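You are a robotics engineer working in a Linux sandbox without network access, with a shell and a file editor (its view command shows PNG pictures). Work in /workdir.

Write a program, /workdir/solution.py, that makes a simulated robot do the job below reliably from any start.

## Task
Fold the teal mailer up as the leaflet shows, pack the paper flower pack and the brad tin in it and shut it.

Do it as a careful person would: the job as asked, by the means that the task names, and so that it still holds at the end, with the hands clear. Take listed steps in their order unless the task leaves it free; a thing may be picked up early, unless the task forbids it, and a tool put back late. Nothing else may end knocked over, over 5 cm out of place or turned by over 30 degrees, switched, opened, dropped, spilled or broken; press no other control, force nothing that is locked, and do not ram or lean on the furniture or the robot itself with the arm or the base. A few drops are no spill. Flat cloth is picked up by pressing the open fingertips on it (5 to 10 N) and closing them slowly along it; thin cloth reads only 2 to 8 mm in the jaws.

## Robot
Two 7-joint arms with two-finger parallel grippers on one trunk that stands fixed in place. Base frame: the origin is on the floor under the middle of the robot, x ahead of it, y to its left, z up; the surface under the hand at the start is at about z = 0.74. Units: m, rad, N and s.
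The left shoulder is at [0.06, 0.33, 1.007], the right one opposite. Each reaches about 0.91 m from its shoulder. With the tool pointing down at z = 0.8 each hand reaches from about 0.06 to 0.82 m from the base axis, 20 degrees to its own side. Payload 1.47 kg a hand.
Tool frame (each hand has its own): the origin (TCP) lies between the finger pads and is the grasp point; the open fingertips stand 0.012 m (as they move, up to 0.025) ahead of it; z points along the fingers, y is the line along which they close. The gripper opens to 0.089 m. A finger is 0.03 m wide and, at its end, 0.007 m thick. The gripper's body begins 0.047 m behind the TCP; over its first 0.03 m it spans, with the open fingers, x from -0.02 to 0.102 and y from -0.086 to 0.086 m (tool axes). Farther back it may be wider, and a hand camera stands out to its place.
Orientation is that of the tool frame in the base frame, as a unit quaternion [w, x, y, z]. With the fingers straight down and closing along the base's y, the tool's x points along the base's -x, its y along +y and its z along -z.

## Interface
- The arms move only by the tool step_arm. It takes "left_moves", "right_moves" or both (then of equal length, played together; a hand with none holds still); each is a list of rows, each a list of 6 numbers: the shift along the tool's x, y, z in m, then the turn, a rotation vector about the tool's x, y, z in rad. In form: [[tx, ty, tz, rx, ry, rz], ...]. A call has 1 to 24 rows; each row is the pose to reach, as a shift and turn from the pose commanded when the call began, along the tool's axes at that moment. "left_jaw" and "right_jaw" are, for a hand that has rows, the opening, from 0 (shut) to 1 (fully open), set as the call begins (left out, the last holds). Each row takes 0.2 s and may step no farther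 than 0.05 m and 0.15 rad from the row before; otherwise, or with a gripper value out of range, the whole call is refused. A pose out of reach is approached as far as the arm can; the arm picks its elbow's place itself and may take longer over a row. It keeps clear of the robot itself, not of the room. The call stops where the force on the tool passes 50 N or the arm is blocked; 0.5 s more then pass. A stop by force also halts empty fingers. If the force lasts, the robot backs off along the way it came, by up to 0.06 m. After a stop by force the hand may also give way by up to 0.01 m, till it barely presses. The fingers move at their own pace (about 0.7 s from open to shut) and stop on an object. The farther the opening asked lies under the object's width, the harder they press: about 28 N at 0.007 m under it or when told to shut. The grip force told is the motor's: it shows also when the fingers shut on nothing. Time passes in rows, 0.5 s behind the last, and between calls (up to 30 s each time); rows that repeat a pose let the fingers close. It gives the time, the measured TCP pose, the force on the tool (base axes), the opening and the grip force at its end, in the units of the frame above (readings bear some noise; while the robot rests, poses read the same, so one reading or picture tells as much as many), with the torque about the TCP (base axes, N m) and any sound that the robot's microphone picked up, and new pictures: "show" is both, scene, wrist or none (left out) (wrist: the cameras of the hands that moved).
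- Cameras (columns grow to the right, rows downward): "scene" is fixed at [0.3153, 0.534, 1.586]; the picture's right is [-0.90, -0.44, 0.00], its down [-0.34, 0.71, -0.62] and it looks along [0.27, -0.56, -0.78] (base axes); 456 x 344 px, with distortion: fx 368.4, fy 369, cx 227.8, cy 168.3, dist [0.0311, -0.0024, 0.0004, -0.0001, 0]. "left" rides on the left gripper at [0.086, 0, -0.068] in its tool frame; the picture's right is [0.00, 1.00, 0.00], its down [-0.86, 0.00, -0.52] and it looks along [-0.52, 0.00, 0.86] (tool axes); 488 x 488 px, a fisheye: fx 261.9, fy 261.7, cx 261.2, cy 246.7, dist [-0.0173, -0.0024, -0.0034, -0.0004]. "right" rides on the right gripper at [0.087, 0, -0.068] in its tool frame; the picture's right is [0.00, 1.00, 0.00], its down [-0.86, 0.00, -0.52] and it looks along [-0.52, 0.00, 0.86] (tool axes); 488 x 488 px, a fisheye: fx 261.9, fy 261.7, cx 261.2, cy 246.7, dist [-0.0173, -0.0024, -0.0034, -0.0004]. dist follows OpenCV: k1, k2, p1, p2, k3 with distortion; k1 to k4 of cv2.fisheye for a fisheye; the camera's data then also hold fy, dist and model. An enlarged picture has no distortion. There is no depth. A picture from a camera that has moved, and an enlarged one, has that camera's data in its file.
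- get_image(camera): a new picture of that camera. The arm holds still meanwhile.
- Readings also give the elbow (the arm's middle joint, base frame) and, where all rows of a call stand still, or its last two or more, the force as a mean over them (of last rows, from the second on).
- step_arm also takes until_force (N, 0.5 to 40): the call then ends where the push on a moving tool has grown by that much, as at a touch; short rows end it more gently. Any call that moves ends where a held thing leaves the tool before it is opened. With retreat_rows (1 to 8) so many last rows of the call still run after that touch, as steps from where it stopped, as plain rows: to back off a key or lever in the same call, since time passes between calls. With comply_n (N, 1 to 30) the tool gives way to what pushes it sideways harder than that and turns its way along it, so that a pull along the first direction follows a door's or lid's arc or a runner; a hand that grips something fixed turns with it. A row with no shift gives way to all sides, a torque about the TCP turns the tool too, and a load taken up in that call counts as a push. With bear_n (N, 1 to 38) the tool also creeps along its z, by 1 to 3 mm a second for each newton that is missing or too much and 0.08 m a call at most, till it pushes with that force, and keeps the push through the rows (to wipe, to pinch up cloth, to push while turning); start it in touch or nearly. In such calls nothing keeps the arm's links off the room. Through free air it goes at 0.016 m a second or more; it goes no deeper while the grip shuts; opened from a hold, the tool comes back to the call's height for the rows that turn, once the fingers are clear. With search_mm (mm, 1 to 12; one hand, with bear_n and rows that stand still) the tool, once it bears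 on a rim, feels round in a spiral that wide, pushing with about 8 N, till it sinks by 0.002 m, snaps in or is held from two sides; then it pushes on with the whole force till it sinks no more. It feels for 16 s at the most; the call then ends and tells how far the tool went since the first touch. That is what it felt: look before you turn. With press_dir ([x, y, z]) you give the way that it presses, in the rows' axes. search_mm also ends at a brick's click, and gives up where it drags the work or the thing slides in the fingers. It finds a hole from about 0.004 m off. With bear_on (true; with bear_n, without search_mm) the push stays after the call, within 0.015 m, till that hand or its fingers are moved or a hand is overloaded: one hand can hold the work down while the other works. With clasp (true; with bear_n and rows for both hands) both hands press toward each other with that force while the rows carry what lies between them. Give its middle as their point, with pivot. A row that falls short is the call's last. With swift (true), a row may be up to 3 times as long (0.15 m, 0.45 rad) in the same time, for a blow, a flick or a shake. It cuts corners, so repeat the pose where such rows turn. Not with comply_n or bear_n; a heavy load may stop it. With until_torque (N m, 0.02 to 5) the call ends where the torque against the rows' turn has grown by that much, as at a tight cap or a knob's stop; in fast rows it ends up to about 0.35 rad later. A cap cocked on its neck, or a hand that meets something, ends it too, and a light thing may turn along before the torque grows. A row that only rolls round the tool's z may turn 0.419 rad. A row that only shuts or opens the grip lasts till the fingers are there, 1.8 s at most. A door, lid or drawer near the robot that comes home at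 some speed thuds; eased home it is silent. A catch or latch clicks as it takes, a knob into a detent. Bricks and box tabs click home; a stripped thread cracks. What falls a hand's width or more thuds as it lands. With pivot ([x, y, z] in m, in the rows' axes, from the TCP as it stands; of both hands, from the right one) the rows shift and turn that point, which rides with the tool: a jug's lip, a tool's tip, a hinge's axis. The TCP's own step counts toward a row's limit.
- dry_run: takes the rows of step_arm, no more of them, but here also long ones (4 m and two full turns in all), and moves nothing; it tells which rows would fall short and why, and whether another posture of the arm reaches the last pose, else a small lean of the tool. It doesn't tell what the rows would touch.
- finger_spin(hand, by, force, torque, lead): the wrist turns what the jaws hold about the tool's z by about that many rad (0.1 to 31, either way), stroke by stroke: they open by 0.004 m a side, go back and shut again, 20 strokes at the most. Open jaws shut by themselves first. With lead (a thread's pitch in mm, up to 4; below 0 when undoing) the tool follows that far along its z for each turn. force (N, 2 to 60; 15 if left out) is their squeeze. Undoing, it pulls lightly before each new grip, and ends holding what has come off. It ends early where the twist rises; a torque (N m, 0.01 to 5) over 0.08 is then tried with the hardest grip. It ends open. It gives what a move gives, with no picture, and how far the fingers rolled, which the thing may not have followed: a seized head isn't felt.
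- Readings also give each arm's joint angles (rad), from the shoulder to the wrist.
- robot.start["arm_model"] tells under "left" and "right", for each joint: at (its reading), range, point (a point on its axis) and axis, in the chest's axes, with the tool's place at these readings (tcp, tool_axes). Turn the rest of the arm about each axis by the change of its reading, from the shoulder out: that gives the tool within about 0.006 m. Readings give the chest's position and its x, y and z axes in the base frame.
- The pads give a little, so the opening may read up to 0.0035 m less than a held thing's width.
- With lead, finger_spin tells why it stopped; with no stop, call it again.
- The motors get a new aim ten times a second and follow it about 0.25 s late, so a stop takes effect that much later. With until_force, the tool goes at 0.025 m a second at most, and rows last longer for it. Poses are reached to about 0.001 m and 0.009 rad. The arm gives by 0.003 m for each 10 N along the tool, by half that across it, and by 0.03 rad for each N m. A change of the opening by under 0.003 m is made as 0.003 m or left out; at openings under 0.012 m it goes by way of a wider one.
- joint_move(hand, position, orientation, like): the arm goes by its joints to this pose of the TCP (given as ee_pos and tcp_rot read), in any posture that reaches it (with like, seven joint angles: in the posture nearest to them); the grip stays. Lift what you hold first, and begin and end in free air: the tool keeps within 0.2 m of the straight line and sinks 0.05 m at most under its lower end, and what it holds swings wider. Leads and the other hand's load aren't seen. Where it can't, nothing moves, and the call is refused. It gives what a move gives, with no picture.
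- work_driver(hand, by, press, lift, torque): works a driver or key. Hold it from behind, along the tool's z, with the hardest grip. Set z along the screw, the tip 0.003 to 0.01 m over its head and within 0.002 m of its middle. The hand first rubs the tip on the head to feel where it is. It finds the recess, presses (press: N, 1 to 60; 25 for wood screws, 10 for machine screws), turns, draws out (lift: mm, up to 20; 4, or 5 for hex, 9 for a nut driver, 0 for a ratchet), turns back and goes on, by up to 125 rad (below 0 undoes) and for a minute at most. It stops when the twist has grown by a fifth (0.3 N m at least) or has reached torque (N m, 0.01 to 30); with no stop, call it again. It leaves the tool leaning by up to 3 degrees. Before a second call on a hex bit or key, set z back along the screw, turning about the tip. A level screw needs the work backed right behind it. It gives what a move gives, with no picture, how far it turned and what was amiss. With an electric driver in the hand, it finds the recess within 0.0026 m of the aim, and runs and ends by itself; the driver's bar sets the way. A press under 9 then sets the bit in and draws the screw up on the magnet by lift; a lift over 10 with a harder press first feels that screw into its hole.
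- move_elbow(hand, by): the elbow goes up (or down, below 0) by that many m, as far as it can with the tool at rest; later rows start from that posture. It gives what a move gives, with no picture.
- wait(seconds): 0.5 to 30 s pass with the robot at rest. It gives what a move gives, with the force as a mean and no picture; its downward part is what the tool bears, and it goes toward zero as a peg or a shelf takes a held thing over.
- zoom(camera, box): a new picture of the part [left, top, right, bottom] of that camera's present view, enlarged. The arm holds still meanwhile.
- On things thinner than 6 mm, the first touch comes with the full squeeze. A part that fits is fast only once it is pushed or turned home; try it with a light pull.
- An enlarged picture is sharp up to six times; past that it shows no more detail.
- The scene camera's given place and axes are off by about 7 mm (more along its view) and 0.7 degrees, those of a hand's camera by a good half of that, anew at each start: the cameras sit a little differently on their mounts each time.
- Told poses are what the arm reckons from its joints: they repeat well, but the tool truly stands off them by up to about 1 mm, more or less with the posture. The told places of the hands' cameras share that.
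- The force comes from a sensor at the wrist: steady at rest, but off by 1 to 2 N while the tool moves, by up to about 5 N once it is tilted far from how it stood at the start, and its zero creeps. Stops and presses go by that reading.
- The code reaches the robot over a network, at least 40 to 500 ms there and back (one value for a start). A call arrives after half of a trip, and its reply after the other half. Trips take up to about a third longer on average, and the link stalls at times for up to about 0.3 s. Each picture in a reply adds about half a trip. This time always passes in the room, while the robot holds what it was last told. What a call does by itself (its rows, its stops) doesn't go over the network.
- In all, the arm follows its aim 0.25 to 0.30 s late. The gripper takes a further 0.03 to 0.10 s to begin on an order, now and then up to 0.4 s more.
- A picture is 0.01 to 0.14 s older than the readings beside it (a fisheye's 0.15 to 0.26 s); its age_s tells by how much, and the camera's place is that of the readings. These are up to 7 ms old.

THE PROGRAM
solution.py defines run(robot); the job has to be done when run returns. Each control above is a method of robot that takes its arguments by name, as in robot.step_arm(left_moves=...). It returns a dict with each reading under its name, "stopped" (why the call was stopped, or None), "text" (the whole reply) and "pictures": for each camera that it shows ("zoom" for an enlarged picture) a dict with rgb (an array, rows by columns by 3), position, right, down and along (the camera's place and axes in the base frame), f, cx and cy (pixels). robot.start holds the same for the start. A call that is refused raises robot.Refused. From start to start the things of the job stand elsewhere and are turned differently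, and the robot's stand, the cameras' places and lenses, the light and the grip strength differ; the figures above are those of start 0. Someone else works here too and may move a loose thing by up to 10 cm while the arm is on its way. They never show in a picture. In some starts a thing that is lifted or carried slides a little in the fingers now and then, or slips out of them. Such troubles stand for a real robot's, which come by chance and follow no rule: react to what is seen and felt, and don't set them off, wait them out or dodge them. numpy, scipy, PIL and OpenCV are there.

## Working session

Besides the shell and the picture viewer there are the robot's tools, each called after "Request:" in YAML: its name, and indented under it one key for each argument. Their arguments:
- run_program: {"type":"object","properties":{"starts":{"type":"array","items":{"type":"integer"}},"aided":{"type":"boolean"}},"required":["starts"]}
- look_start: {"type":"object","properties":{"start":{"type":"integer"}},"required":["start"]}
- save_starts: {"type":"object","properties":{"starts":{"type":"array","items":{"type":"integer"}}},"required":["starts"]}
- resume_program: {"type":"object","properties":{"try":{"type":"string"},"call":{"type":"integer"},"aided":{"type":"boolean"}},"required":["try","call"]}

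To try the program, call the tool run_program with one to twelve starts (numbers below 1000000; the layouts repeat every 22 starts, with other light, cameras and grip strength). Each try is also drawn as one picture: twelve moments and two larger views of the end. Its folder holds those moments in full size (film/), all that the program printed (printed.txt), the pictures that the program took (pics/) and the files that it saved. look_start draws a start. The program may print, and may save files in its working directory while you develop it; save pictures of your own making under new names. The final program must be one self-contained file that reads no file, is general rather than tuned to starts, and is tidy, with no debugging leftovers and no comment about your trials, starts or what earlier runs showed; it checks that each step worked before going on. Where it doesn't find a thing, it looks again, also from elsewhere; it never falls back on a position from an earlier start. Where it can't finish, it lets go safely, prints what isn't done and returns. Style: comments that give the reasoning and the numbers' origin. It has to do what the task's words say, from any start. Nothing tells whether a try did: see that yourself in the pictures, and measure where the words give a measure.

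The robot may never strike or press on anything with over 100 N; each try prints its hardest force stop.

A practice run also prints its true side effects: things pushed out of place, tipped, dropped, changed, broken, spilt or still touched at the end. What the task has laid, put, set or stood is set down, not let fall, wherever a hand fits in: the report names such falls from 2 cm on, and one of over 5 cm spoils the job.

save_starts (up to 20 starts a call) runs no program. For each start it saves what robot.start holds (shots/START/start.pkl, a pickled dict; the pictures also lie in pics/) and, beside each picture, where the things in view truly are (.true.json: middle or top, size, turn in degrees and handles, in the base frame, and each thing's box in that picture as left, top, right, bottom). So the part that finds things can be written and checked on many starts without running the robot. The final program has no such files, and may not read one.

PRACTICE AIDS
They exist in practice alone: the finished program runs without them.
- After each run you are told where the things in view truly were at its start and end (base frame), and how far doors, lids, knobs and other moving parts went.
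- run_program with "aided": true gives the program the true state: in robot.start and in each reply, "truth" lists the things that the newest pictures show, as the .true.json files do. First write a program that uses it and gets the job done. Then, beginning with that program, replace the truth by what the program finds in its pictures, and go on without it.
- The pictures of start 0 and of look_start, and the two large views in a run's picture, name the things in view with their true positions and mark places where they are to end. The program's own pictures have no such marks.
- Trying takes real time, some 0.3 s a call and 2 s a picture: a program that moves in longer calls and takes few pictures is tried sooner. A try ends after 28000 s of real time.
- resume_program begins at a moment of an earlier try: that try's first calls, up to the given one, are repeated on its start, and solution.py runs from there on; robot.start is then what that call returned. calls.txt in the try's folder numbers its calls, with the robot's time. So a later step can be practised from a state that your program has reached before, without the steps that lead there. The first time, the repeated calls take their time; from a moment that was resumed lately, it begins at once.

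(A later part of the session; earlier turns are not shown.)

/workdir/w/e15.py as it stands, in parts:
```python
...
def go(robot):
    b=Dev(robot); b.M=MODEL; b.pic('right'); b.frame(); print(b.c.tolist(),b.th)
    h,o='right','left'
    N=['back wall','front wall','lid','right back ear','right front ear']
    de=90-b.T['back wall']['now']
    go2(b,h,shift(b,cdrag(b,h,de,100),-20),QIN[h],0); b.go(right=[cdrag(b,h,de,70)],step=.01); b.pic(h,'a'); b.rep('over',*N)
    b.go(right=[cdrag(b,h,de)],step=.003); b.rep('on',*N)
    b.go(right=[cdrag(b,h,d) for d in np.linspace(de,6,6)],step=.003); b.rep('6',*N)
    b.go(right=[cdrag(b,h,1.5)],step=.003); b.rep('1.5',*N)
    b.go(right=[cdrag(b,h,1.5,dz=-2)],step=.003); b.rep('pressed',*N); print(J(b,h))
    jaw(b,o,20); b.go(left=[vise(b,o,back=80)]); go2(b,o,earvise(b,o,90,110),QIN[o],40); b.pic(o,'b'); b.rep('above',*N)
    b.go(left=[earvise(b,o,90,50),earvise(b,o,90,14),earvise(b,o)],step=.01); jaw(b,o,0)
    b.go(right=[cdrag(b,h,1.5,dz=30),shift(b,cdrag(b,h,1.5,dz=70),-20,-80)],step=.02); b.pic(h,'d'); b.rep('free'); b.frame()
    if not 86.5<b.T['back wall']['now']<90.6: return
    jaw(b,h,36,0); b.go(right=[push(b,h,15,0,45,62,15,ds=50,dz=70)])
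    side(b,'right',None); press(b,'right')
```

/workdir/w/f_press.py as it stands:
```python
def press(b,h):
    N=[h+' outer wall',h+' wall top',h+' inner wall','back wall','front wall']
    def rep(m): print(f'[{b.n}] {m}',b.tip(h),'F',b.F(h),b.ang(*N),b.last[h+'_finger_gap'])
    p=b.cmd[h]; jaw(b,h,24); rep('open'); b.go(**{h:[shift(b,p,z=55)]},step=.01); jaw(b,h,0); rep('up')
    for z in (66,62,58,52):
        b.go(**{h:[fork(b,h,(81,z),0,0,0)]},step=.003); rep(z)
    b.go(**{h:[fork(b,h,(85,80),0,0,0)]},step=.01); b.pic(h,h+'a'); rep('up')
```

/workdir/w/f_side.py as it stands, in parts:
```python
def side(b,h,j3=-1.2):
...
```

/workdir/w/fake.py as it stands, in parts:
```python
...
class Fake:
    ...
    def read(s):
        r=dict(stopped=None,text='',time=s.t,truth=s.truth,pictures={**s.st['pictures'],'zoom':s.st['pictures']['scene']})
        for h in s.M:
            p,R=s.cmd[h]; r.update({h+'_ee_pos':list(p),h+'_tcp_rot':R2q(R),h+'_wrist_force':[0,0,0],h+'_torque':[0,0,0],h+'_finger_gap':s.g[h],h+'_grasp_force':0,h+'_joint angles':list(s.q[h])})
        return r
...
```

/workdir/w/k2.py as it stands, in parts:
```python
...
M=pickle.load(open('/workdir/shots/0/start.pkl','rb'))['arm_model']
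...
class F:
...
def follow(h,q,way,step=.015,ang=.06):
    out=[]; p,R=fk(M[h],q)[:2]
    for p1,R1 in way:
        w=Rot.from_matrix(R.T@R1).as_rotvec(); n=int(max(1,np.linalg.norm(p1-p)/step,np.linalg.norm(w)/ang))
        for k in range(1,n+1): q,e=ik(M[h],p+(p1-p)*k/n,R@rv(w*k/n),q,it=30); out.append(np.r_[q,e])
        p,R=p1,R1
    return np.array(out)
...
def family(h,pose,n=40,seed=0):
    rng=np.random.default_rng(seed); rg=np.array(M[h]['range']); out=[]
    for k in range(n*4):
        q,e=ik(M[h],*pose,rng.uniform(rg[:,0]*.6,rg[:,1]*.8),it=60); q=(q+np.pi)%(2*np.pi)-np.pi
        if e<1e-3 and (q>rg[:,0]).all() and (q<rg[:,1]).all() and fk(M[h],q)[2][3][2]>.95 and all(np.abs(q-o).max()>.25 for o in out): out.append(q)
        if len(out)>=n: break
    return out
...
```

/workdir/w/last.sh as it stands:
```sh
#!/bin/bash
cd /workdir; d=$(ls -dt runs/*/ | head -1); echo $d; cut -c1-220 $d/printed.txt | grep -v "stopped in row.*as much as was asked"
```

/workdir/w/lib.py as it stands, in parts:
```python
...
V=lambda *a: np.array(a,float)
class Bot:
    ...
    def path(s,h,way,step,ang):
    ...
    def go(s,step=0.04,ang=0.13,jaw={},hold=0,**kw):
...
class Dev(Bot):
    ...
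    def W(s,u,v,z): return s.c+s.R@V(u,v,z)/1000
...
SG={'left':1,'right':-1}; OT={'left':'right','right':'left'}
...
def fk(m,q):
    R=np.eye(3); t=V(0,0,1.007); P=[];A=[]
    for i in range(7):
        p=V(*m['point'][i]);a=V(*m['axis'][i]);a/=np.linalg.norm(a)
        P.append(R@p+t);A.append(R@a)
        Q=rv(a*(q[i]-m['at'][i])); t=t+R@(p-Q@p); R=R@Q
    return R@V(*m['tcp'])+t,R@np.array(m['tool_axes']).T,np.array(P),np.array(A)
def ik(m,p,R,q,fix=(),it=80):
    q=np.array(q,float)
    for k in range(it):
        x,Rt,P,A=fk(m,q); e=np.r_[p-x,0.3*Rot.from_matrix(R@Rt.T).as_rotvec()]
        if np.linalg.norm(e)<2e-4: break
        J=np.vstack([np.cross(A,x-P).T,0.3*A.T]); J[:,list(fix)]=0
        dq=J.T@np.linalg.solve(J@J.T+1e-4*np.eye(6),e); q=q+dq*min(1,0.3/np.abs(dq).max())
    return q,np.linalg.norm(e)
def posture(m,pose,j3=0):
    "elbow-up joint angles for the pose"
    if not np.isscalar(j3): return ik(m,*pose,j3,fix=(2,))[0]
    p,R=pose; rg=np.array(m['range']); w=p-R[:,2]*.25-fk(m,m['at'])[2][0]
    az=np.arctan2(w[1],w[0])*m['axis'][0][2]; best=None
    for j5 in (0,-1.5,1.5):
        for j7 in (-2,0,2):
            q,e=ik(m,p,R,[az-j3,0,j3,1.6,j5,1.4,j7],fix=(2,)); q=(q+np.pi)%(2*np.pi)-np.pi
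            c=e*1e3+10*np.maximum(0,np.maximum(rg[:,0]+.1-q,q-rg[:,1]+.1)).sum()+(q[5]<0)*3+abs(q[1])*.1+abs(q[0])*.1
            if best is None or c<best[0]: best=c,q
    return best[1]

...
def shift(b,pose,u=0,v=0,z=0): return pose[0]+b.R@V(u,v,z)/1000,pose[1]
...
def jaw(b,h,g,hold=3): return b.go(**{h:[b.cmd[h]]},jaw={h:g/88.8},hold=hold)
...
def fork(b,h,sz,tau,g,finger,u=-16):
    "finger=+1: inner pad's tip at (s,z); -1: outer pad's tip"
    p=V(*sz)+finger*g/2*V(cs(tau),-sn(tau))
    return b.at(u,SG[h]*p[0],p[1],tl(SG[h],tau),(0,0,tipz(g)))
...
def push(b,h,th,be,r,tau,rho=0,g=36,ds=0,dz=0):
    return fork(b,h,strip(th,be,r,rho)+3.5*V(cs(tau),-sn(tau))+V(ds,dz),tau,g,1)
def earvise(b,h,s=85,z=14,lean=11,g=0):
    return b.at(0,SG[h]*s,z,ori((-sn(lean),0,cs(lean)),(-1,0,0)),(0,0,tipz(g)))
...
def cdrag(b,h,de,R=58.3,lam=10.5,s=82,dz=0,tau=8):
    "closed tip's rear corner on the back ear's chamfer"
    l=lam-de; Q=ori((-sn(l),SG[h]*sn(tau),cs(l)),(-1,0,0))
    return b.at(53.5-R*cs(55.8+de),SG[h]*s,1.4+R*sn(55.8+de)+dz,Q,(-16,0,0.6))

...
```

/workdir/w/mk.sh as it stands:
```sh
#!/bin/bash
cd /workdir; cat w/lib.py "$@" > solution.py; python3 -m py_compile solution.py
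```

Request:
resume_program:
  try: "023_start13"
  call: 97
  aided: true

```text
start 13: the program ran to its end; ended at 272 s after 55 calls; force stops 0; side effects: mailer left front ear is still touched; mailer left back ear is still touched; picture: runs/032_start13/film.png
truly, at the start (base frame, m): teal mailer middle [0.536, -0.007, 0.741], turned -84.0 degrees; paper flower pack middle [0.558, 0.322, 0.749], turned 82.0 degrees; teal mailer inside top [0.54, -0.007, 0.743], turned -84.0 degrees; brad tin middle [0.56, -0.358, 0.749], turned 81.0 degrees; teal mailer left inner wall middle [0.516, 0.178, 0.741], turned to 0.0 degrees (shut 90.0, open 0.0); teal mailer left wall top middle [0.519, 0.145, 0.741], turned to 0.0 degrees (shut 90.0, open 0.0); teal mailer right inner wall middle [0.556, -0.192, 0.741], turned to 0.0 degrees (shut 90.0, open 0.0); teal mailer right wall top middle [0.552, -0.159, 0.741], turned to 0.0 degrees (shut 90.0, open 0.0); teal mailer left outer wall middle [0.523, 0.111, 0.741], turned to -0.0 degrees (shut 90.0, open 0.0); teal mailer right front ear middle [0.465, -0.124, 0.741], turned to -0.0 degrees (shut 90.0, open 0.0); teal mailer left front ear middle [0.442, 0.092, 0.741], turned to -0.0 degrees (shut 90.0, open 0.0); teal mailer right outer wall middle [0.549, -0.125, 0.741], turned to -0.0 degrees (shut 90.0, open 0.0); teal mailer left back ear middle [0.606, 0.11, 0.741], turned to 0.0 degrees (shut 90.0, open 0.0); teal mailer right back ear middle [0.63, -0.106, 0.741], turned to 0.0 degrees (shut 90.0, open 0.0); teal mailer front wall middle [0.453, -0.016, 0.741], turned to 0.0 degrees (shut 90.0, open 0.0); teal mailer left lid wing middle [0.691, 0.11, 0.741], turned to 0.0 degrees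 (shut 90.0, open 0.0)
truly, at the end (base frame, m): teal mailer middle [0.497, 0.003, 0.742], turned -90.0 degrees; paper flower pack middle [0.558, 0.322, 0.749], turned 82.0 degrees; teal mailer inside top [0.501, 0.003, 0.743], turned -90.0 degrees; brad tin middle [0.56, -0.358, 0.749], turned 81.0 degrees; teal mailer left front ear middle [0.465, 0.088, 0.772], turned to 90.0 degrees (shut 90.0, open 0.0); teal mailer left back ear middle [0.528, 0.088, 0.772], turned to 90.0 degrees (shut 90.0, open 0.0); teal mailer left outer wall middle [0.497, 0.122, 0.742], turned to 0.7 degrees (shut 90.0, open 0.0); teal mailer right inner wall middle [0.497, -0.097, 0.809], turned to 49.1 degrees (shut 90.0, open 0.0); teal mailer right wall top middle [0.496, -0.124, 0.791], turned to 51.7 degrees (shut 90.0, open 0.0); teal mailer left wall top middle [0.497, 0.156, 0.742], turned to 0.9 degrees (shut 90.0, open 0.0); teal mailer right lid wing middle [0.555, -0.096, 0.855], turned to 0.0 degrees (shut 90.0, open 0.0); teal mailer right front ear middle [0.465, -0.083, 0.772], turned to 87.9 degrees (shut 90.0, open 0.0); teal mailer right outer wall middle [0.496, -0.105, 0.765], turned to 49.6 degrees (shut 90.0, open 0.0); teal mailer front wall middle [0.441, 0.003, 0.772], turned to 86.2 degrees (shut 90.0, open 0.0); teal mailer left lid wing middle [0.556, 0.102, 0.855], turned to 0.1 degrees (shut 90.0, open 0.0); teal mailer back wall middle [0.552, 0.003, 0.772], turned to 87.4 degrees (shut 90.0, open 0.0)
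truly, parts that move: teal mailer left inner wall turns from 90 (shut) to 0 (open) degrees: 0 at the start, 0 to 0.4 on the way, 0.4 at the end; teal mailer left wall top turns from 90 (shut) to 0 (open) degrees: 0 at the start, 0 to 0.9 on the way, 0.9 at the end; teal mailer right inner wall turns from 90 (shut) to 0 (open) degrees: 0 at the start, 0 to 85.3 on the way, 49.1 at the end; teal mailer right wall top turns from 90 (shut) to 0 (open) degrees: 0 at the start, 0 to 93.2 on the way, 51.7 at the end; teal mailer left outer wall turns from 90 (shut) to 0 (open) degrees: -0 at the start, -0 to 13.9 on the way, 0.7 at the end; teal mailer right front ear turns from 90 (shut) to 0 (open) degrees: -0 at the start, -0 to 97.6 on the way, 87.9 at the end; teal mailer left front ear turns from 90 (shut) to 0 (open) degrees: -0 at the start, -0 to 96.4 on the way, 90 at the end; teal mailer right outer wall turns from 90 (shut) to 0 (open) degrees: -0 at the start, -0 to 90.6 on the way, 49.6 at the end
 RWT=6 RIW=6 RBE=95? RFE=97 BW=88 FW=87 | M [0. 1. 2.] 0 t0
[29] b45 [-81.2  84.9] F [ 0.4 -1.5  1.5] V [0.4 1.6 0.1] ROW=91 RWT=22 RIW=13 RBE=95 RFE=97 BW=88? FW=87 | M [0. 1. 2.] 0 t0
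[31] b90 [-74.7  62.3] F [0.1 0.3 2.4] V [-0.3  0.3  1.7] ROW=88 RWT=67 RIW=11 RBE=95 RFE=97 BW=88? FW=86 | M [0. 1. 1.] 0 t0
[32] z44 [-74.7  51.7] F [1.2 0.3 1.9] V [-0.1 -0.3  0.1] ROW=88 RWT=90 RIW=10 RBE=95 RFE=97 BW=88? FW=86 | M [0. 1. 2.] 0 t0
   off right 13.0
[33] z34 [-74.7  51. ] F [0.8 0.1 1.9] V [ 0.1  0.  -0.1] ROW=88 RWT=91 RIW=10 RBE=95 RFE=97 BW=88? FW=86 | M [0. 1. 2.] 0 t0
   off right 26.0
[34] z24 [-76.1  50. ] F [1.2 0.8 3.8] V [0.  0.4 0.3] ROW=86 RWT=93 RIW=11 RBE=95 RFE=96 BW=88? FW=86 | M [0. 0. 1.] 0 t0
   off right 28.0
   off right 28.0
[37] g28 0.0304 [-79.2  49.1] F [2.  0.6 3.5] V [-0.7 -0.3 -0.2] ROW=85 RWT=88 RIW=28 RBE=92 RFE=91 BW=88? FW=86 | M [-1.  0.  2.] 0 t0
   off right 26.1
   off right 25.9
[39] g20 0.0223 [-82.5  47.4] F [2.2 1.2 2.5] V [-1.4 -1.4  0.2] ROW=87 RWT=78 RIW=59 RBE=89 RFE=89 BW=88? FW=86 | M [-1. -1.  2.] 0 t0
   off right 24.6
   off right 24.3
[41] g14 0.0163 [-84.6  46. ] F [2.1 2.8 3.3] V [-0.9 -2.3  0.6] ROW=88 RWT=75 RIW=85 RBE=89 RFE=89 BW=88? FW=86 | M [-1. -1.  2.] 0 t0
   off right 23.5
   off right 23.2
[43] g9 0.0163 [-85.2  45.6] F [1.9 4.9 5.1] V [-1.5 -2.6  1.8] ROW=88 RWT=76 RIW=85 RBE=89 RFE=89 BW=88? FW=86 | M [-1. -2.  2.] 0 t0
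   off right 23.2
   off right 23.3
[45] g0 0.0161 [-85.6  45.5] F [2.4 5.1 5.1] V [-1.6 -2.9  2.3] ROW=88 RWT=77 RIW=85 RBE=89 RFE=89 BW=88? FW=86 | M [-1. -2.  2.] 0 t1
[3.04, -0.26, -2.61, 2.33, 0.55, 0.46, 3.06]
   off right 23.4
[47] open [-16.8 -84.7  46.1] F [0.8 1.2 1.8] ROW=87 RWT=75 RIW=67 BW=88? FW=86 | M [-1. -1.  2.] 0 t0 0.0248
   off right 36.6
   off right 36.7
[49] up [ -18.6 -109.5   93.2] F [0.4 0.1 0. ] ROW=50 RWT=52 RIW=49 BW=88? FW=86 | M [0. 0. 2.] 0 t0 0.0
   off right 34.2
[50] 66 [ -18.9 -101.    84.2] F [0.3 0.1 0. ] ROW=50 RWT=52 RIW=49 BW=88? FW=86 | M [0. 0. 1.] 0 t0 0.0
   off right 33.2
[51] 62 [-18.5 -99.6  80.8] F [0.5 0.  0.3] ROW=50 RWT=52 RIW=49 BW=88? FW=86 | M [0. 0. 2.] 0 t0 0.0
   off right 32.5
[52] 58 [-18.3 -98.3  77.6] F [0.3 0.  0.1] ROW=50 RWT=52 RIW=49 BW=88? FW=86 | M [0. 0. 2.] 0 t0 0.0
   off right 30.3
[53] 52 [-18.2 -95.7  71.6] F [0.6 0.1 0.2] ROW=50 RWT=53 RIW=50 BW=88? FW=86 | M [0. 0. 2.] 0 t0 0.0
   off right 37.6
[55] up [ -18.6 -110.    95.8] F [0.7 0.3 0. ] ROW=50 RWT=52 RIW=49 BW=87 FW=86 | M [0. 0. 2.] 0 t0 0.0
```

```bash
cd /workdir; sh w/last.sh | head -16 | cut -c1-180
```

```text
runs/032_start13/
[0.495, 0.003, 0.74] 0.0
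[6] over: L[-53.8  45.9  36.8] F[0.2 0.1 1.1] R[ 33.5 -83.2  76.7] F[0.4 0.3 0. ] BW=60 FW=89 L=-0 RBE=95 RFE=97 | M [0. 0. 2.] 0 t1
[7] on: L[-53.9  45.9  36.9] F[0.3 0.  1.1] R[ 35.  -82.7  68.2] F[-0.2  0.2  4.9] BW=60 FW=89 L=-0 RBE=96 RFE=97 | M [0. 0. 2.] 0 t1
[8] 6: L[-53.8  45.8  36.7] F[ 0.8 -0.3  0.6] R[  9.7 -81.6  54.4] F[-2.2  0.6  4.8] BW=84 FW=89 L=-0 RBE=96 RFE=97 | M [0. 0. 2.] 0 t1
[9] 1.5: L[-53.7  45.8  36.6] F[ 1.2 -0.8 -0.3] R[  6.6 -81.7  50.9] F[-2.   0.5  5.9] BW=88 FW=89 L=-0 RBE=96 RFE=97 | M [0. 0. 2.] 0 t1
[10] pressed: L[-53.8  45.7  36.5] F[ 1.2 -0.7 -0.2] R[  6.6 -81.2  50.8] F[-3.5  0.   8.9] BW=88 FW=89 L=-0 RBE=97 RFE=98 | M [0. 0. 2.] 0 t1
[1.69, 0.66, -1.23, 2.21, 1.08, 0.74, 2.91]
  posture [-1.19, -0.48, 1.5, 2.33, 1.01, 0.66, -3.68] [-0.17, -0.4, 0.37, 2.52, 0.15, 0.81, -3.05]
[16] above: L[ -0.   89.3 109.8] F[-0.2 -0.1 -0.1] R[  7.2 -81.5  50.7] F[-1.5  0.2  8.9] BW=88 FW=87 L=-0 RBE=96 RFE=97 | M [2. 0. 1.] 0 t0
[20] free: L[ 0.2 84.9 13.8] F[0.  0.4 0.3] R[ -14.6 -161.7  118.7] F[ 0.4  0.4 -0.1] LFE=90 FW=87 LBE=90 BW=88 RFE=97 RBE=97? | M [2. 0. 1.] 0 t0
[24] rolled [-247.3   38.2] F [ 0.5  0.  -0.1] V [-0.1  0.1  1.1] ROW=0 RWT=-0 RIW=-0 RBE=95? RFE=97? BW=88 FW=87 | M [-1.  3. 23.] 0 t14
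[25] under [-202.6   38.5] F [ 0.1 -0.2 -0.2] V [0.4 0.5 0.9] ROW=0 RWT=-0 RIW=-0 RBE=95? RFE=97? BW=88 FW=87 | M [-1.  3. 24.] 0 t14
[26] 50 [-174.4   65.8] F [ 0.4 -0.6 -1.1] V [0.  1.1 0.4] ROW=44 RWT=7 RIW=6 RBE=95? RFE=97 BW=88 FW=87 | M [0. 1. 2.] 0 t1
[28] 90 [-109.    99.1] F [ 0.3 -0.6 -0.2] V [ 0.4  0.7 -0.1] ROW=83 RWT=6 RIW=6 RBE=95? RFE=97 BW=88 FW=87 | M [0. 1. 2.] 0 t0
[29] b45 [-81.2  84.9] F [ 0.4 -1.5  1.5] V [0.4 1.6 0.1] ROW=91 RWT=22 RIW=13 RBE=95 RFE=97 BW=88? FW=87 | M [0. 1. 2.] 0 t0
```

```bash
cd /workdir
cat > w/plan.py <<'E'
import sys; sys.path.insert(0,'/workdir/w')
from k2 import *
def sc(h,Q):
    rg=np.array(M[h]['range']); q=Q[:,:7]; el=np.array([fk(M[h],x)[2][3] for x in q[::2]]); y=el[:,1]*SG[h]
    parts=[(q-rg[:,0]).min(),(rg[:,1]-q).min(),np.abs(q[:,5]).min()-.05,np.abs(q[:,1]).min()+.25 if np.abs(np.diff(q[:,2])).max()>.12 else 9,(el[:,2].min()-.92)*5,(y.min()-.08)*4,(.72-y.max())*4,q[:,3].min()-.2]
    return min(min(parts),.6)-30*Q[:,7].max()-2*max(0,np.abs(np.diff(q,axis=0)).max()-.25),el
def plan(name,h,way,n=40,top=3):
    res=[]
    for q in family(h,way[0],n):
        Q=follow(h,q,way,.04,.13); s,el=sc(h,Q); res.append((s,q,Q,el))
    res.sort(key=lambda r:-r[0])
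    for s,q,Q,el in res[:top]:
        print(f'{name:8s} {s:5.2f}',np.round(q,2).tolist(),' '.join(f'{a:.1f}:{b:.1f}' for a,b in zip(Q.min(0)[:7],Q.max(0)[:7])),f'elb y{el[:,1].min():.2f}:{el[:,1].max():.2f} z{el[:,2].min():.2f}')
def parked(b,h,way,park=(-50,250,210)):
    P=b.W(park[0],SG[h]*park[1],park[2]); p,R=way[0]
    return [(P,R),(V(p[0],p[1],max(p[2],P[2]-.05)),R)]+way
E
cat > w/k4.py <<'E'
import sys; sys.path.insert(0,'/workdir/w')
from plan import *
b=F(.495)
K=np.linspace(0,1,5)
def roll(h): return [push(b,h,30,0,45,62,ds=50,dz=40)]+[push(b,h,30+60*k,0,45,62-17*k) for k in K]+[push(b,h,90,90*k,45-18*k,45-15*k) for k in K]+[fork(b,h,(90,22),0,9,-1),fork(b,h,(81,80),0,0,0)]
h='right'
way=[shift(b,cdrag(b,h,32,100),-20)]+[cdrag(b,h,d) for d in (32,20,10,0)]
plan('cdrag',h,parked(b,h,way))
plan('rollR',h,parked(b,h,roll(h)))
h='left'
plan('earvL',h,parked(b,h,[earvise(b,h,90,110),earvise(b,h)]))
plan('rollL',h,parked(b,h,roll(h)))
E
time python3 w/k4.py
```

```text
cdrag     0.48 [-1.12, 1.29, 1.86, 1.94, -0.81, 1.85, -2.2] -1.1:-0.5 1.2:1.4 1.5:1.9 1.5:2.2 -1.5:-0.8 1.2:1.8 -2.2:-1.8 elb y-0.56:-0.43 z1.06
cdrag     0.41 [-1.25, 0.8, 1.67, 1.99, -0.47, 1.56, -2.52] -1.2:-0.4 0.6:1.0 1.2:1.7 1.6:2.3 -1.0:-0.5 0.6:1.6 -2.5:-1.9 elb y-0.51:-0.40 z1.14
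cdrag     0.30 [2.0, -1.23, -1.31, 1.94, -0.77, 1.8, -2.24] 2.0:2.6 -1.3:-1.1 -1.7:-1.3 1.5:2.2 -1.4:-0.8 1.1:1.8 -2.2:-1.8 elb y-0.56:-0.43 z1.08
rollR     0.25 [-1.27, 1.48, 1.74, 1.89, 2.63, -1.09, 0.46] -1.3:-0.1 1.0:1.7 1.0:1.7 1.5:1.9 2.2:2.6 -1.2:-0.8 0.3:1.2 elb y-0.59:-0.30 z0.97
rollR     0.17 [-0.16, 0.53, -0.25, 1.99, -2.07, -1.47, -1.02] -0.2:0.9 0.5:1.0 -0.6:-0.2 1.4:2.0 -2.7:-1.9 -1.5:-0.9 -1.2:0.2 elb y-0.40:-0.16 z1.15
rollR     0.17 [-0.5, 0.52, 0.15, 1.96, -2.2, -1.35, -0.92] -0.5:0.7 0.5:1.0 -0.3:0.2 1.4:2.0 -2.9:-2.2 -1.3:-0.8 -1.1:0.3 elb y-0.45:-0.18 z1.15
earvL     0.58 [1.64, -1.08, -1.09, 2.42, -1.07, 1.39, -2.11] 1.6:2.5 -1.1:-0.9 -1.8:-1.1 2.1:2.4 -1.4:-1.1 1.0:1.4 -2.1:-1.7 elb y0.45:0.57 z1.17
earvL     0.51 [-1.38, 1.29, 2.06, 2.4, -1.2, 1.59, -2.04] -1.4:-0.7 1.1:1.3 1.4:2.1 2.1:2.4 -1.5:-1.2 1.2:1.6 -2.0:-1.7 elb y0.48:0.59 z1.11
earvL     0.47 [-1.21, 1.58, 2.12, 2.38, -1.35, 1.89, -1.96] -1.2:-0.7 1.5:1.6 1.6:2.1 2.1:2.4 -1.7:-1.4 1.6:1.9 -2.0:-1.7 elb y0.48:0.59 z1.02
rollL     0.25 [-1.27, 1.48, 1.74, 1.89, 2.63, -1.09, 0.46] -1.3:-0.1 1.0:1.7 1.0:1.7 1.5:1.9 2.2:2.6 -1.2:-0.8 0.3:1.2 elb y0.30:0.59 z0.97
rollL     0.17 [-0.16, 0.53, -0.25, 1.99, -2.07, -1.47, -1.02] -0.2:0.9 0.5:1.0 -0.6:-0.2 1.4:2.0 -2.7:-1.9 -1.5:-0.9 -1.2:0.2 elb y0.16:0.40 z1.15
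rollL     0.17 [-0.5, 0.52, 0.15, 1.96, -2.2, -1.35, -0.92] -0.5:0.7 0.5:1.0 -0.3:0.2 1.4:2.0 -2.9:-2.2 -1.3:-0.8 -1.1:0.3 elb y0.18:0.45 z1.15
real	0m4.238s
user	0m4.131s
sys	0m0.122s
```

```bash
cd /workdir; python3 - <<'E'
s=open('/workdir/w/lib.py').read()
s=s.replace("return ik(m,*pose,j3,fix=(2,))[0]","return ik(m,*pose,j3)[0]")
s=s[:s.index("QIN={")]+'''Q_EAR=[-1.2,1.15,1.85,2.1,-0.85,1.65,-2.2]
Q_ROLL=[-1.27,1.48,1.74,1.89,2.63,-1.09,0.46]
'''
open('/workdir/w/lib.py','w').write(s)
s=open('/workdir/w/e15.py').read()
s=s.replace("QIN[h]","Q_EAR").replace("QIN[o]","Q_EAR").replace("    jaw(b,h,36,0); b.go(right=[push(b,h,15,0,45,62,15,ds=50,dz=70)])\n","").replace("side(b,'right',None)","side(b,'right',Q_ROLL)")
s=s.replace("cdrag(b,h,1.5,dz=-2)","cdrag(b,h,1.5,dz=-2,lam=15)").replace("cdrag(b,h,1.5,dz=30)","cdrag(b,h,1.5,dz=30,lam=15)")
open('/workdir/w/e15.py','w').write(s)
E
sh w/mk.sh w/model.py w/f_side.py w/f_press.py w/e15.py
```

```text
(no output)
```

Request:
resume_program:
  try: "023_start13"
  call: 97
  aided: true

```text
start 13: the program ran to its end; ended at 273 s after 56 calls; force stops 0; side effects: mailer left front ear is still touched; mailer left back ear is still touched; picture: runs/033_start13/film.png
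truly, at the start (base frame, m): teal mailer middle [0.536, -0.007, 0.741], turned -84.0 degrees; paper flower pack middle [0.558, 0.322, 0.749], turned 82.0 degrees; teal mailer inside top [0.54, -0.007, 0.743], turned -84.0 degrees; brad tin middle [0.56, -0.358, 0.749], turned 81.0 degrees; teal mailer left inner wall middle [0.516, 0.178, 0.741], turned to 0.0 degrees (shut 90.0, open 0.0); teal mailer left wall top middle [0.519, 0.145, 0.741], turned to 0.0 degrees (shut 90.0, open 0.0); teal mailer right inner wall middle [0.556, -0.192, 0.741], turned to 0.0 degrees (shut 90.0, open 0.0); teal mailer right wall top middle [0.552, -0.159, 0.741], turned to 0.0 degrees (shut 90.0, open 0.0); teal mailer left outer wall middle [0.523, 0.111, 0.741], turned to -0.0 degrees (shut 90.0, open 0.0); teal mailer right front ear middle [0.465, -0.124, 0.741], turned to -0.0 degrees (shut 90.0, open 0.0); teal mailer left front ear middle [0.442, 0.092, 0.741], turned to -0.0 degrees (shut 90.0, open 0.0); teal mailer right outer wall middle [0.549, -0.125, 0.741], turned to -0.0 degrees (shut 90.0, open 0.0); teal mailer left back ear middle [0.606, 0.11, 0.741], turned to 0.0 degrees (shut 90.0, open 0.0); teal mailer right back ear middle [0.63, -0.106, 0.741], turned to 0.0 degrees (shut 90.0, open 0.0); teal mailer front wall middle [0.453, -0.016, 0.741], turned to 0.0 degrees (shut 90.0, open 0.0); teal mailer left lid wing middle [0.691, 0.11, 0.741], turned to 0.0 degrees (shut 90.0, open 0.0)
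truly, at the end (base frame, m): teal mailer middle [0.495, 0.003, 0.742], turned -90.0 degrees; paper flower pack middle [0.558, 0.322, 0.749], turned 82.0 degrees; teal mailer inside top [0.499, 0.003, 0.743], turned -90.0 degrees; brad tin middle [0.56, -0.358, 0.749], turned 81.0 degrees; teal mailer left front ear middle [0.465, 0.088, 0.771], turned to 90.0 degrees (shut 90.0, open 0.0); teal mailer left back ear middle [0.527, 0.088, 0.772], turned to 90.0 degrees (shut 90.0, open 0.0); teal mailer right inner wall middle [0.495, -0.095, 0.806], turned to 49.7 degrees (shut 90.0, open 0.0); teal mailer left outer wall middle [0.495, 0.122, 0.742], turned to 0.7 degrees (shut 90.0, open 0.0); teal mailer right wall top middle [0.495, -0.124, 0.792], turned to 57.6 degrees (shut 90.0, open 0.0); teal mailer right front ear middle [0.465, -0.082, 0.771], turned to 91.4 degrees (shut 90.0, open 0.0); teal mailer left wall top middle [0.495, 0.156, 0.742], turned to 0.4 degrees (shut 90.0, open 0.0); teal mailer right lid wing middle [0.557, -0.097, 0.854], turned to 0.0 degrees (shut 90.0, open 0.0); teal mailer right outer wall middle [0.495, -0.105, 0.765], turned to 50.2 degrees (shut 90.0, open 0.0); teal mailer right back ear middle [0.527, -0.082, 0.772], turned to 90.4 degrees (shut 90.0, open 0.0); teal mailer front wall middle [0.441, 0.003, 0.772], turned to 89.1 degrees (shut 90.0, open 0.0); teal mailer left lid wing middle [0.557, 0.102, 0.854], turned to -0.6 degrees (shut 90.0, open 0.0)
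truly, parts that move: teal mailer left inner wall turns from 90 (shut) to 0 (open) degrees: 0 at the start, 0 to 0.2 on the way, 0.2 at the end; teal mailer left wall top turns from 90 (shut) to 0 (open) degrees: 0 at the start, 0 to 0.5 on the way, 0.4 at the end; teal mailer right inner wall turns from 90 (shut) to 0 (open) degrees: 0 at the start, 0 to 90.4 on the way, 49.7 at the end; teal mailer right wall top turns from 90 (shut) to 0 (open) degrees: 0 at the start, 0 to 98.6 on the way, 57.6 at the end; teal mailer left outer wall turns from 90 (shut) to 0 (open) degrees: -0 at the start, -0 to 14.1 on the way, 0.7 at the end; teal mailer right front ear turns from 90 (shut) to 0 (open) degrees: -0 at the start, -0 to 98.5 on the way, 91.4 at the end; teal mailer left front ear turns from 90 (shut) to 0 (open) degrees: -0 at the start, -0 to 96.4 on the way, 90 at the end; teal mailer right outer wall turns from 90 (shut) to 0 (open) degrees: -0 at the start, -0 to 90.6 on the way, 50.2 at the end

[26] under [-202.8   38.3] F [ 0.1 -0.1 -0.3] V [ 0.1 -0.3  0.9] ROW=1 RWT=0 RIW=0 RBE=95? RFE=96? BW=87 FW=90 | M [ 0.  3. 24.] 0 t15
[27] 50 [-174.5   65.6] F [ 0.4 -0.8 -1. ] V [-0.2  1.   1.1] ROW=44 RWT=6 RIW=6 RBE=95? RFE=96 BW=87 FW=90 | M [1. 1. 2.] 0 t1
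[29] 90 [-108.5   99.1] F [-0.2 -0.8 -0.3] V [0.2 0.6 0. ] ROW=84 RWT=6 RIW=6 RBE=95? RFE=96 BW=87 FW=90 | M [0. 0. 2.] 0 t0
[30] b45 [-81.   84.8] F [ 0.7 -1.4  1.5] V [-0.1  1.2  0. ] ROW=91 RWT=24 RIW=13 RBE=95 RFE=96 BW=87? FW=90 | M [0. 1. 2.] 0 t0
[32] b90 [-74.9  62.6] F [0.2 0.  2.8] V [ 0.3 -0.6 -0.1] ROW=89 RWT=68 RIW=11 RBE=95 RFE=96 BW=87? FW=90 | M [0. 0. 1.] 0 t0
[33] z44 [-73.1  51.9] F [0.5 0.2 1.8] V [-0.7  0.4  0.5] ROW=90 RWT=89 RIW=9 RBE=95 RFE=96 BW=87? FW=90 | M [0. 0. 1.] 0 t0
[34] z34 [-72.3  39.8] F [ 0.4 -0.2  3.3] V [0.3 0.  0. ] ROW=90 RWT=99 RIW=24 RBE=94 RFE=96 BW=87? FW=90 | M [0. 0. 1.] 0 t0
[35] z24 [-72.  26.] F [1.1 0.  2. ] V [ 0.1 -0.6  0.1] ROW=90 RWT=99 RIW=43 RBE=93 RFE=95 BW=87? FW=90 | M [0. 0. 2.] 0 t0
[38] g28 0.0268 [-76.6  22.2] F [ 0.3 -1.   0.1] V [0.5 0.6 0.6] ROW=90 RWT=98 RIW=58 RBE=92 RFE=93 BW=86 FW=89 | M [1. 0. 2.] 0 t0
[40] g20 0.0232 [-79.6  22.1] F [-0.2  1.3  0.1] V [ 0.6 -1.3  0.4] ROW=89 RWT=97 RIW=64 RBE=89 RFE=89 BW=86 FW=89 | M [ 1. -1.  2.] 0 t0
[42] g14 0.0211 [-81.2  23. ] F [-0.1  2.3  1.4] V [ 1.1 -2.3  0.1] ROW=89 RWT=89 RIW=75 RBE=89 RFE=89 BW=86 FW=89 | M [ 1. -1.  2.] 0 t0
[44] g9 0.0184 [-83.9  23.9] F [-0.4  2.9  2.1] V [ 0.8 -3.4  0. ] ROW=89 RWT=82 RIW=86 RBE=89 RFE=89 BW=86? FW=89 | M [ 0. -2.  2.] 0 t0
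[46] g0 0.0173 [-84.2  23.9] F [-0.5  2.4  2. ] V [ 0.9 -3.2  0.1] ROW=89 RWT=79 RIW=90 RBE=89 RFE=89 BW=86? FW=89 | M [ 0. -2.  2.] 0 t0
[0.13, 0.87, 0.7, 1.48, 2.53, -1.0, 0.97]
[48] open [-16.  -85.   22.7] F [ 0.2  1.4 -0.3] ROW=89 RWT=81 RIW=87 BW=86? FW=89 | M [ 0. -1.  2.] 0 t0 0.0244
[50] up [-16.1 -85.5  77.6] F [0.4 0.  0.1] ROW=52 RWT=58 RIW=50 BW=86? FW=89 | M [0. 0. 2.] 0 t0 0.0
[51] 66 [-15.6 -80.8  66. ] F [0.8 0.1 0.6] ROW=52 RWT=63 RIW=54 BW=86? FW=89 | M [0. 0. 2.] 0 t0 0.0
[52] 62 [-15.8 -80.6  64.6] F [-0.3 -1.   5.3] ROW=52 RWT=64 RIW=54 BW=86? FW=89 | M [0. 0. 1.] 0 t0 0.0
[53] 58 [-15.8 -80.3  64.2] F [-1.7 -1.7 11.3] ROW=53 RWT=62 RIW=57 BW=86? FW=89 | M [0. 0. 1.] 0 t0 0.0
   off right 12.2
[54] 52 [-15.8 -79.1  64. ] F [-2.3 -1.4 21.9] ROW=54 RWT=56 RIW=63 BW=86? FW=89 | M [0. 0. 1.] 0 t0 0.0
[56] up [-15.9 -84.9  79.8] F [ 0.7 -0.1 -0.1] ROW=50 RWT=58 RIW=50 BW=86? FW=89 | M [0. 0. 2.] 0 t0 0.0
```

```bash
cd /workdir; sh w/last.sh | sed -n 5,13p | cut -c1-180
```

```text
[8] 6: L[-53.9  45.8  36.7] F[ 0.6 -0.7  0.6] R[  9.9 -80.7  54.1] F[-1.1  0.4  3.2] BW=84 FW=89 L=-0 RBE=98 RFE=97 | M [0. 0. 2.] 0 t1
[9] 1.5: L[-53.8  45.9  36.4] F[ 0.7 -0.4 -0.4] R[  6.1 -81.4  50.3] F[0.  0.1 2.8] BW=88 FW=89 L=-0 RBE=96 RFE=97 | M [0. 0. 2.] 0 t1
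[10] pressed: L[-54.   46.1  35.6] F[ 1.6 -0.7 -1.6] R[  6.4 -81.   49.5] F[0.6 0.8 7.3] BW=87 FW=90 L=-0 RBE=98 RFE=98 | M [0. 1. 2.] 0 t0
[-0.83, 1.06, 1.45, 2.24, -1.45, 0.98, -1.71]
[16] above: L[ -0.3  90.1 109.5] F[ 0.2 -0.2  0.1] R[  6.5 -80.5  49.3] F[0.5 0.1 7.1] BW=87 FW=90 L=-0 RBE=99 RFE=98 | M [0. 1. 1.] 0 t0
[20] free: L[ 0.1 85.  14.1] F[ 0.3  0.2 -0.1] R[ -13.9 -161.4  118.8] F[ 0.3  0.3 -0.1] LFE=90 FW=90 LBE=90 BW=87 RFE=96 RBE=98? | M [0. 0. 1.] 0 t0
[25] rolled [-246.9   38.5] F [0.2 0.1 0. ] V [0.3 0.3 1. ] ROW=0 RWT=-0 RIW=-0 RBE=95? RFE=96? BW=87 FW=90 | M [ 0.  3. 24.] 0 t15
[26] under [-202.8   38.3] F [ 0.1 -0.1 -0.3] V [ 0.1 -0.3  0.9] ROW=1 RWT=0 RIW=0 RBE=95? RFE=96? BW=87 FW=90 | M [ 0.  3. 24.] 0 t15
[27] 50 [-174.5   65.6] F [ 0.4 -0.8 -1. ] V [-0.2  1.   1.1] ROW=44 RWT=6 RIW=6 RBE=95? RFE=96 BW=87 FW=90 | M [1. 1. 2.] 0 t1
```

```bash
cd /workdir; ls; ls w; ls runs | tail -5
```

```text
__pycache__
pics
runs
shots
solution.py
start0
w
a.png
b.png
e1.py
e10.py
e11.py
e12.py
e13.py
e14.py
e15.py
e2.py
e3.py
e4.py
e5.py
e6.py
e7.py
e8.py
e9.py
f_ears.py
f_press.py
f_side.py
fake.py
geo.py
k2.py
k3.py
k4.py
kin.py
last.sh
lay.py
lib.py
m_left0.png
m_left1.png
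m_right0.png
m_right1.png
m_scene0.png
m_scene1.png
mk.sh
model.py
mont.py
ortho.py
plan.py
summ.py
029_start13
030_start13
031_start13
032_start13
033_start13
```

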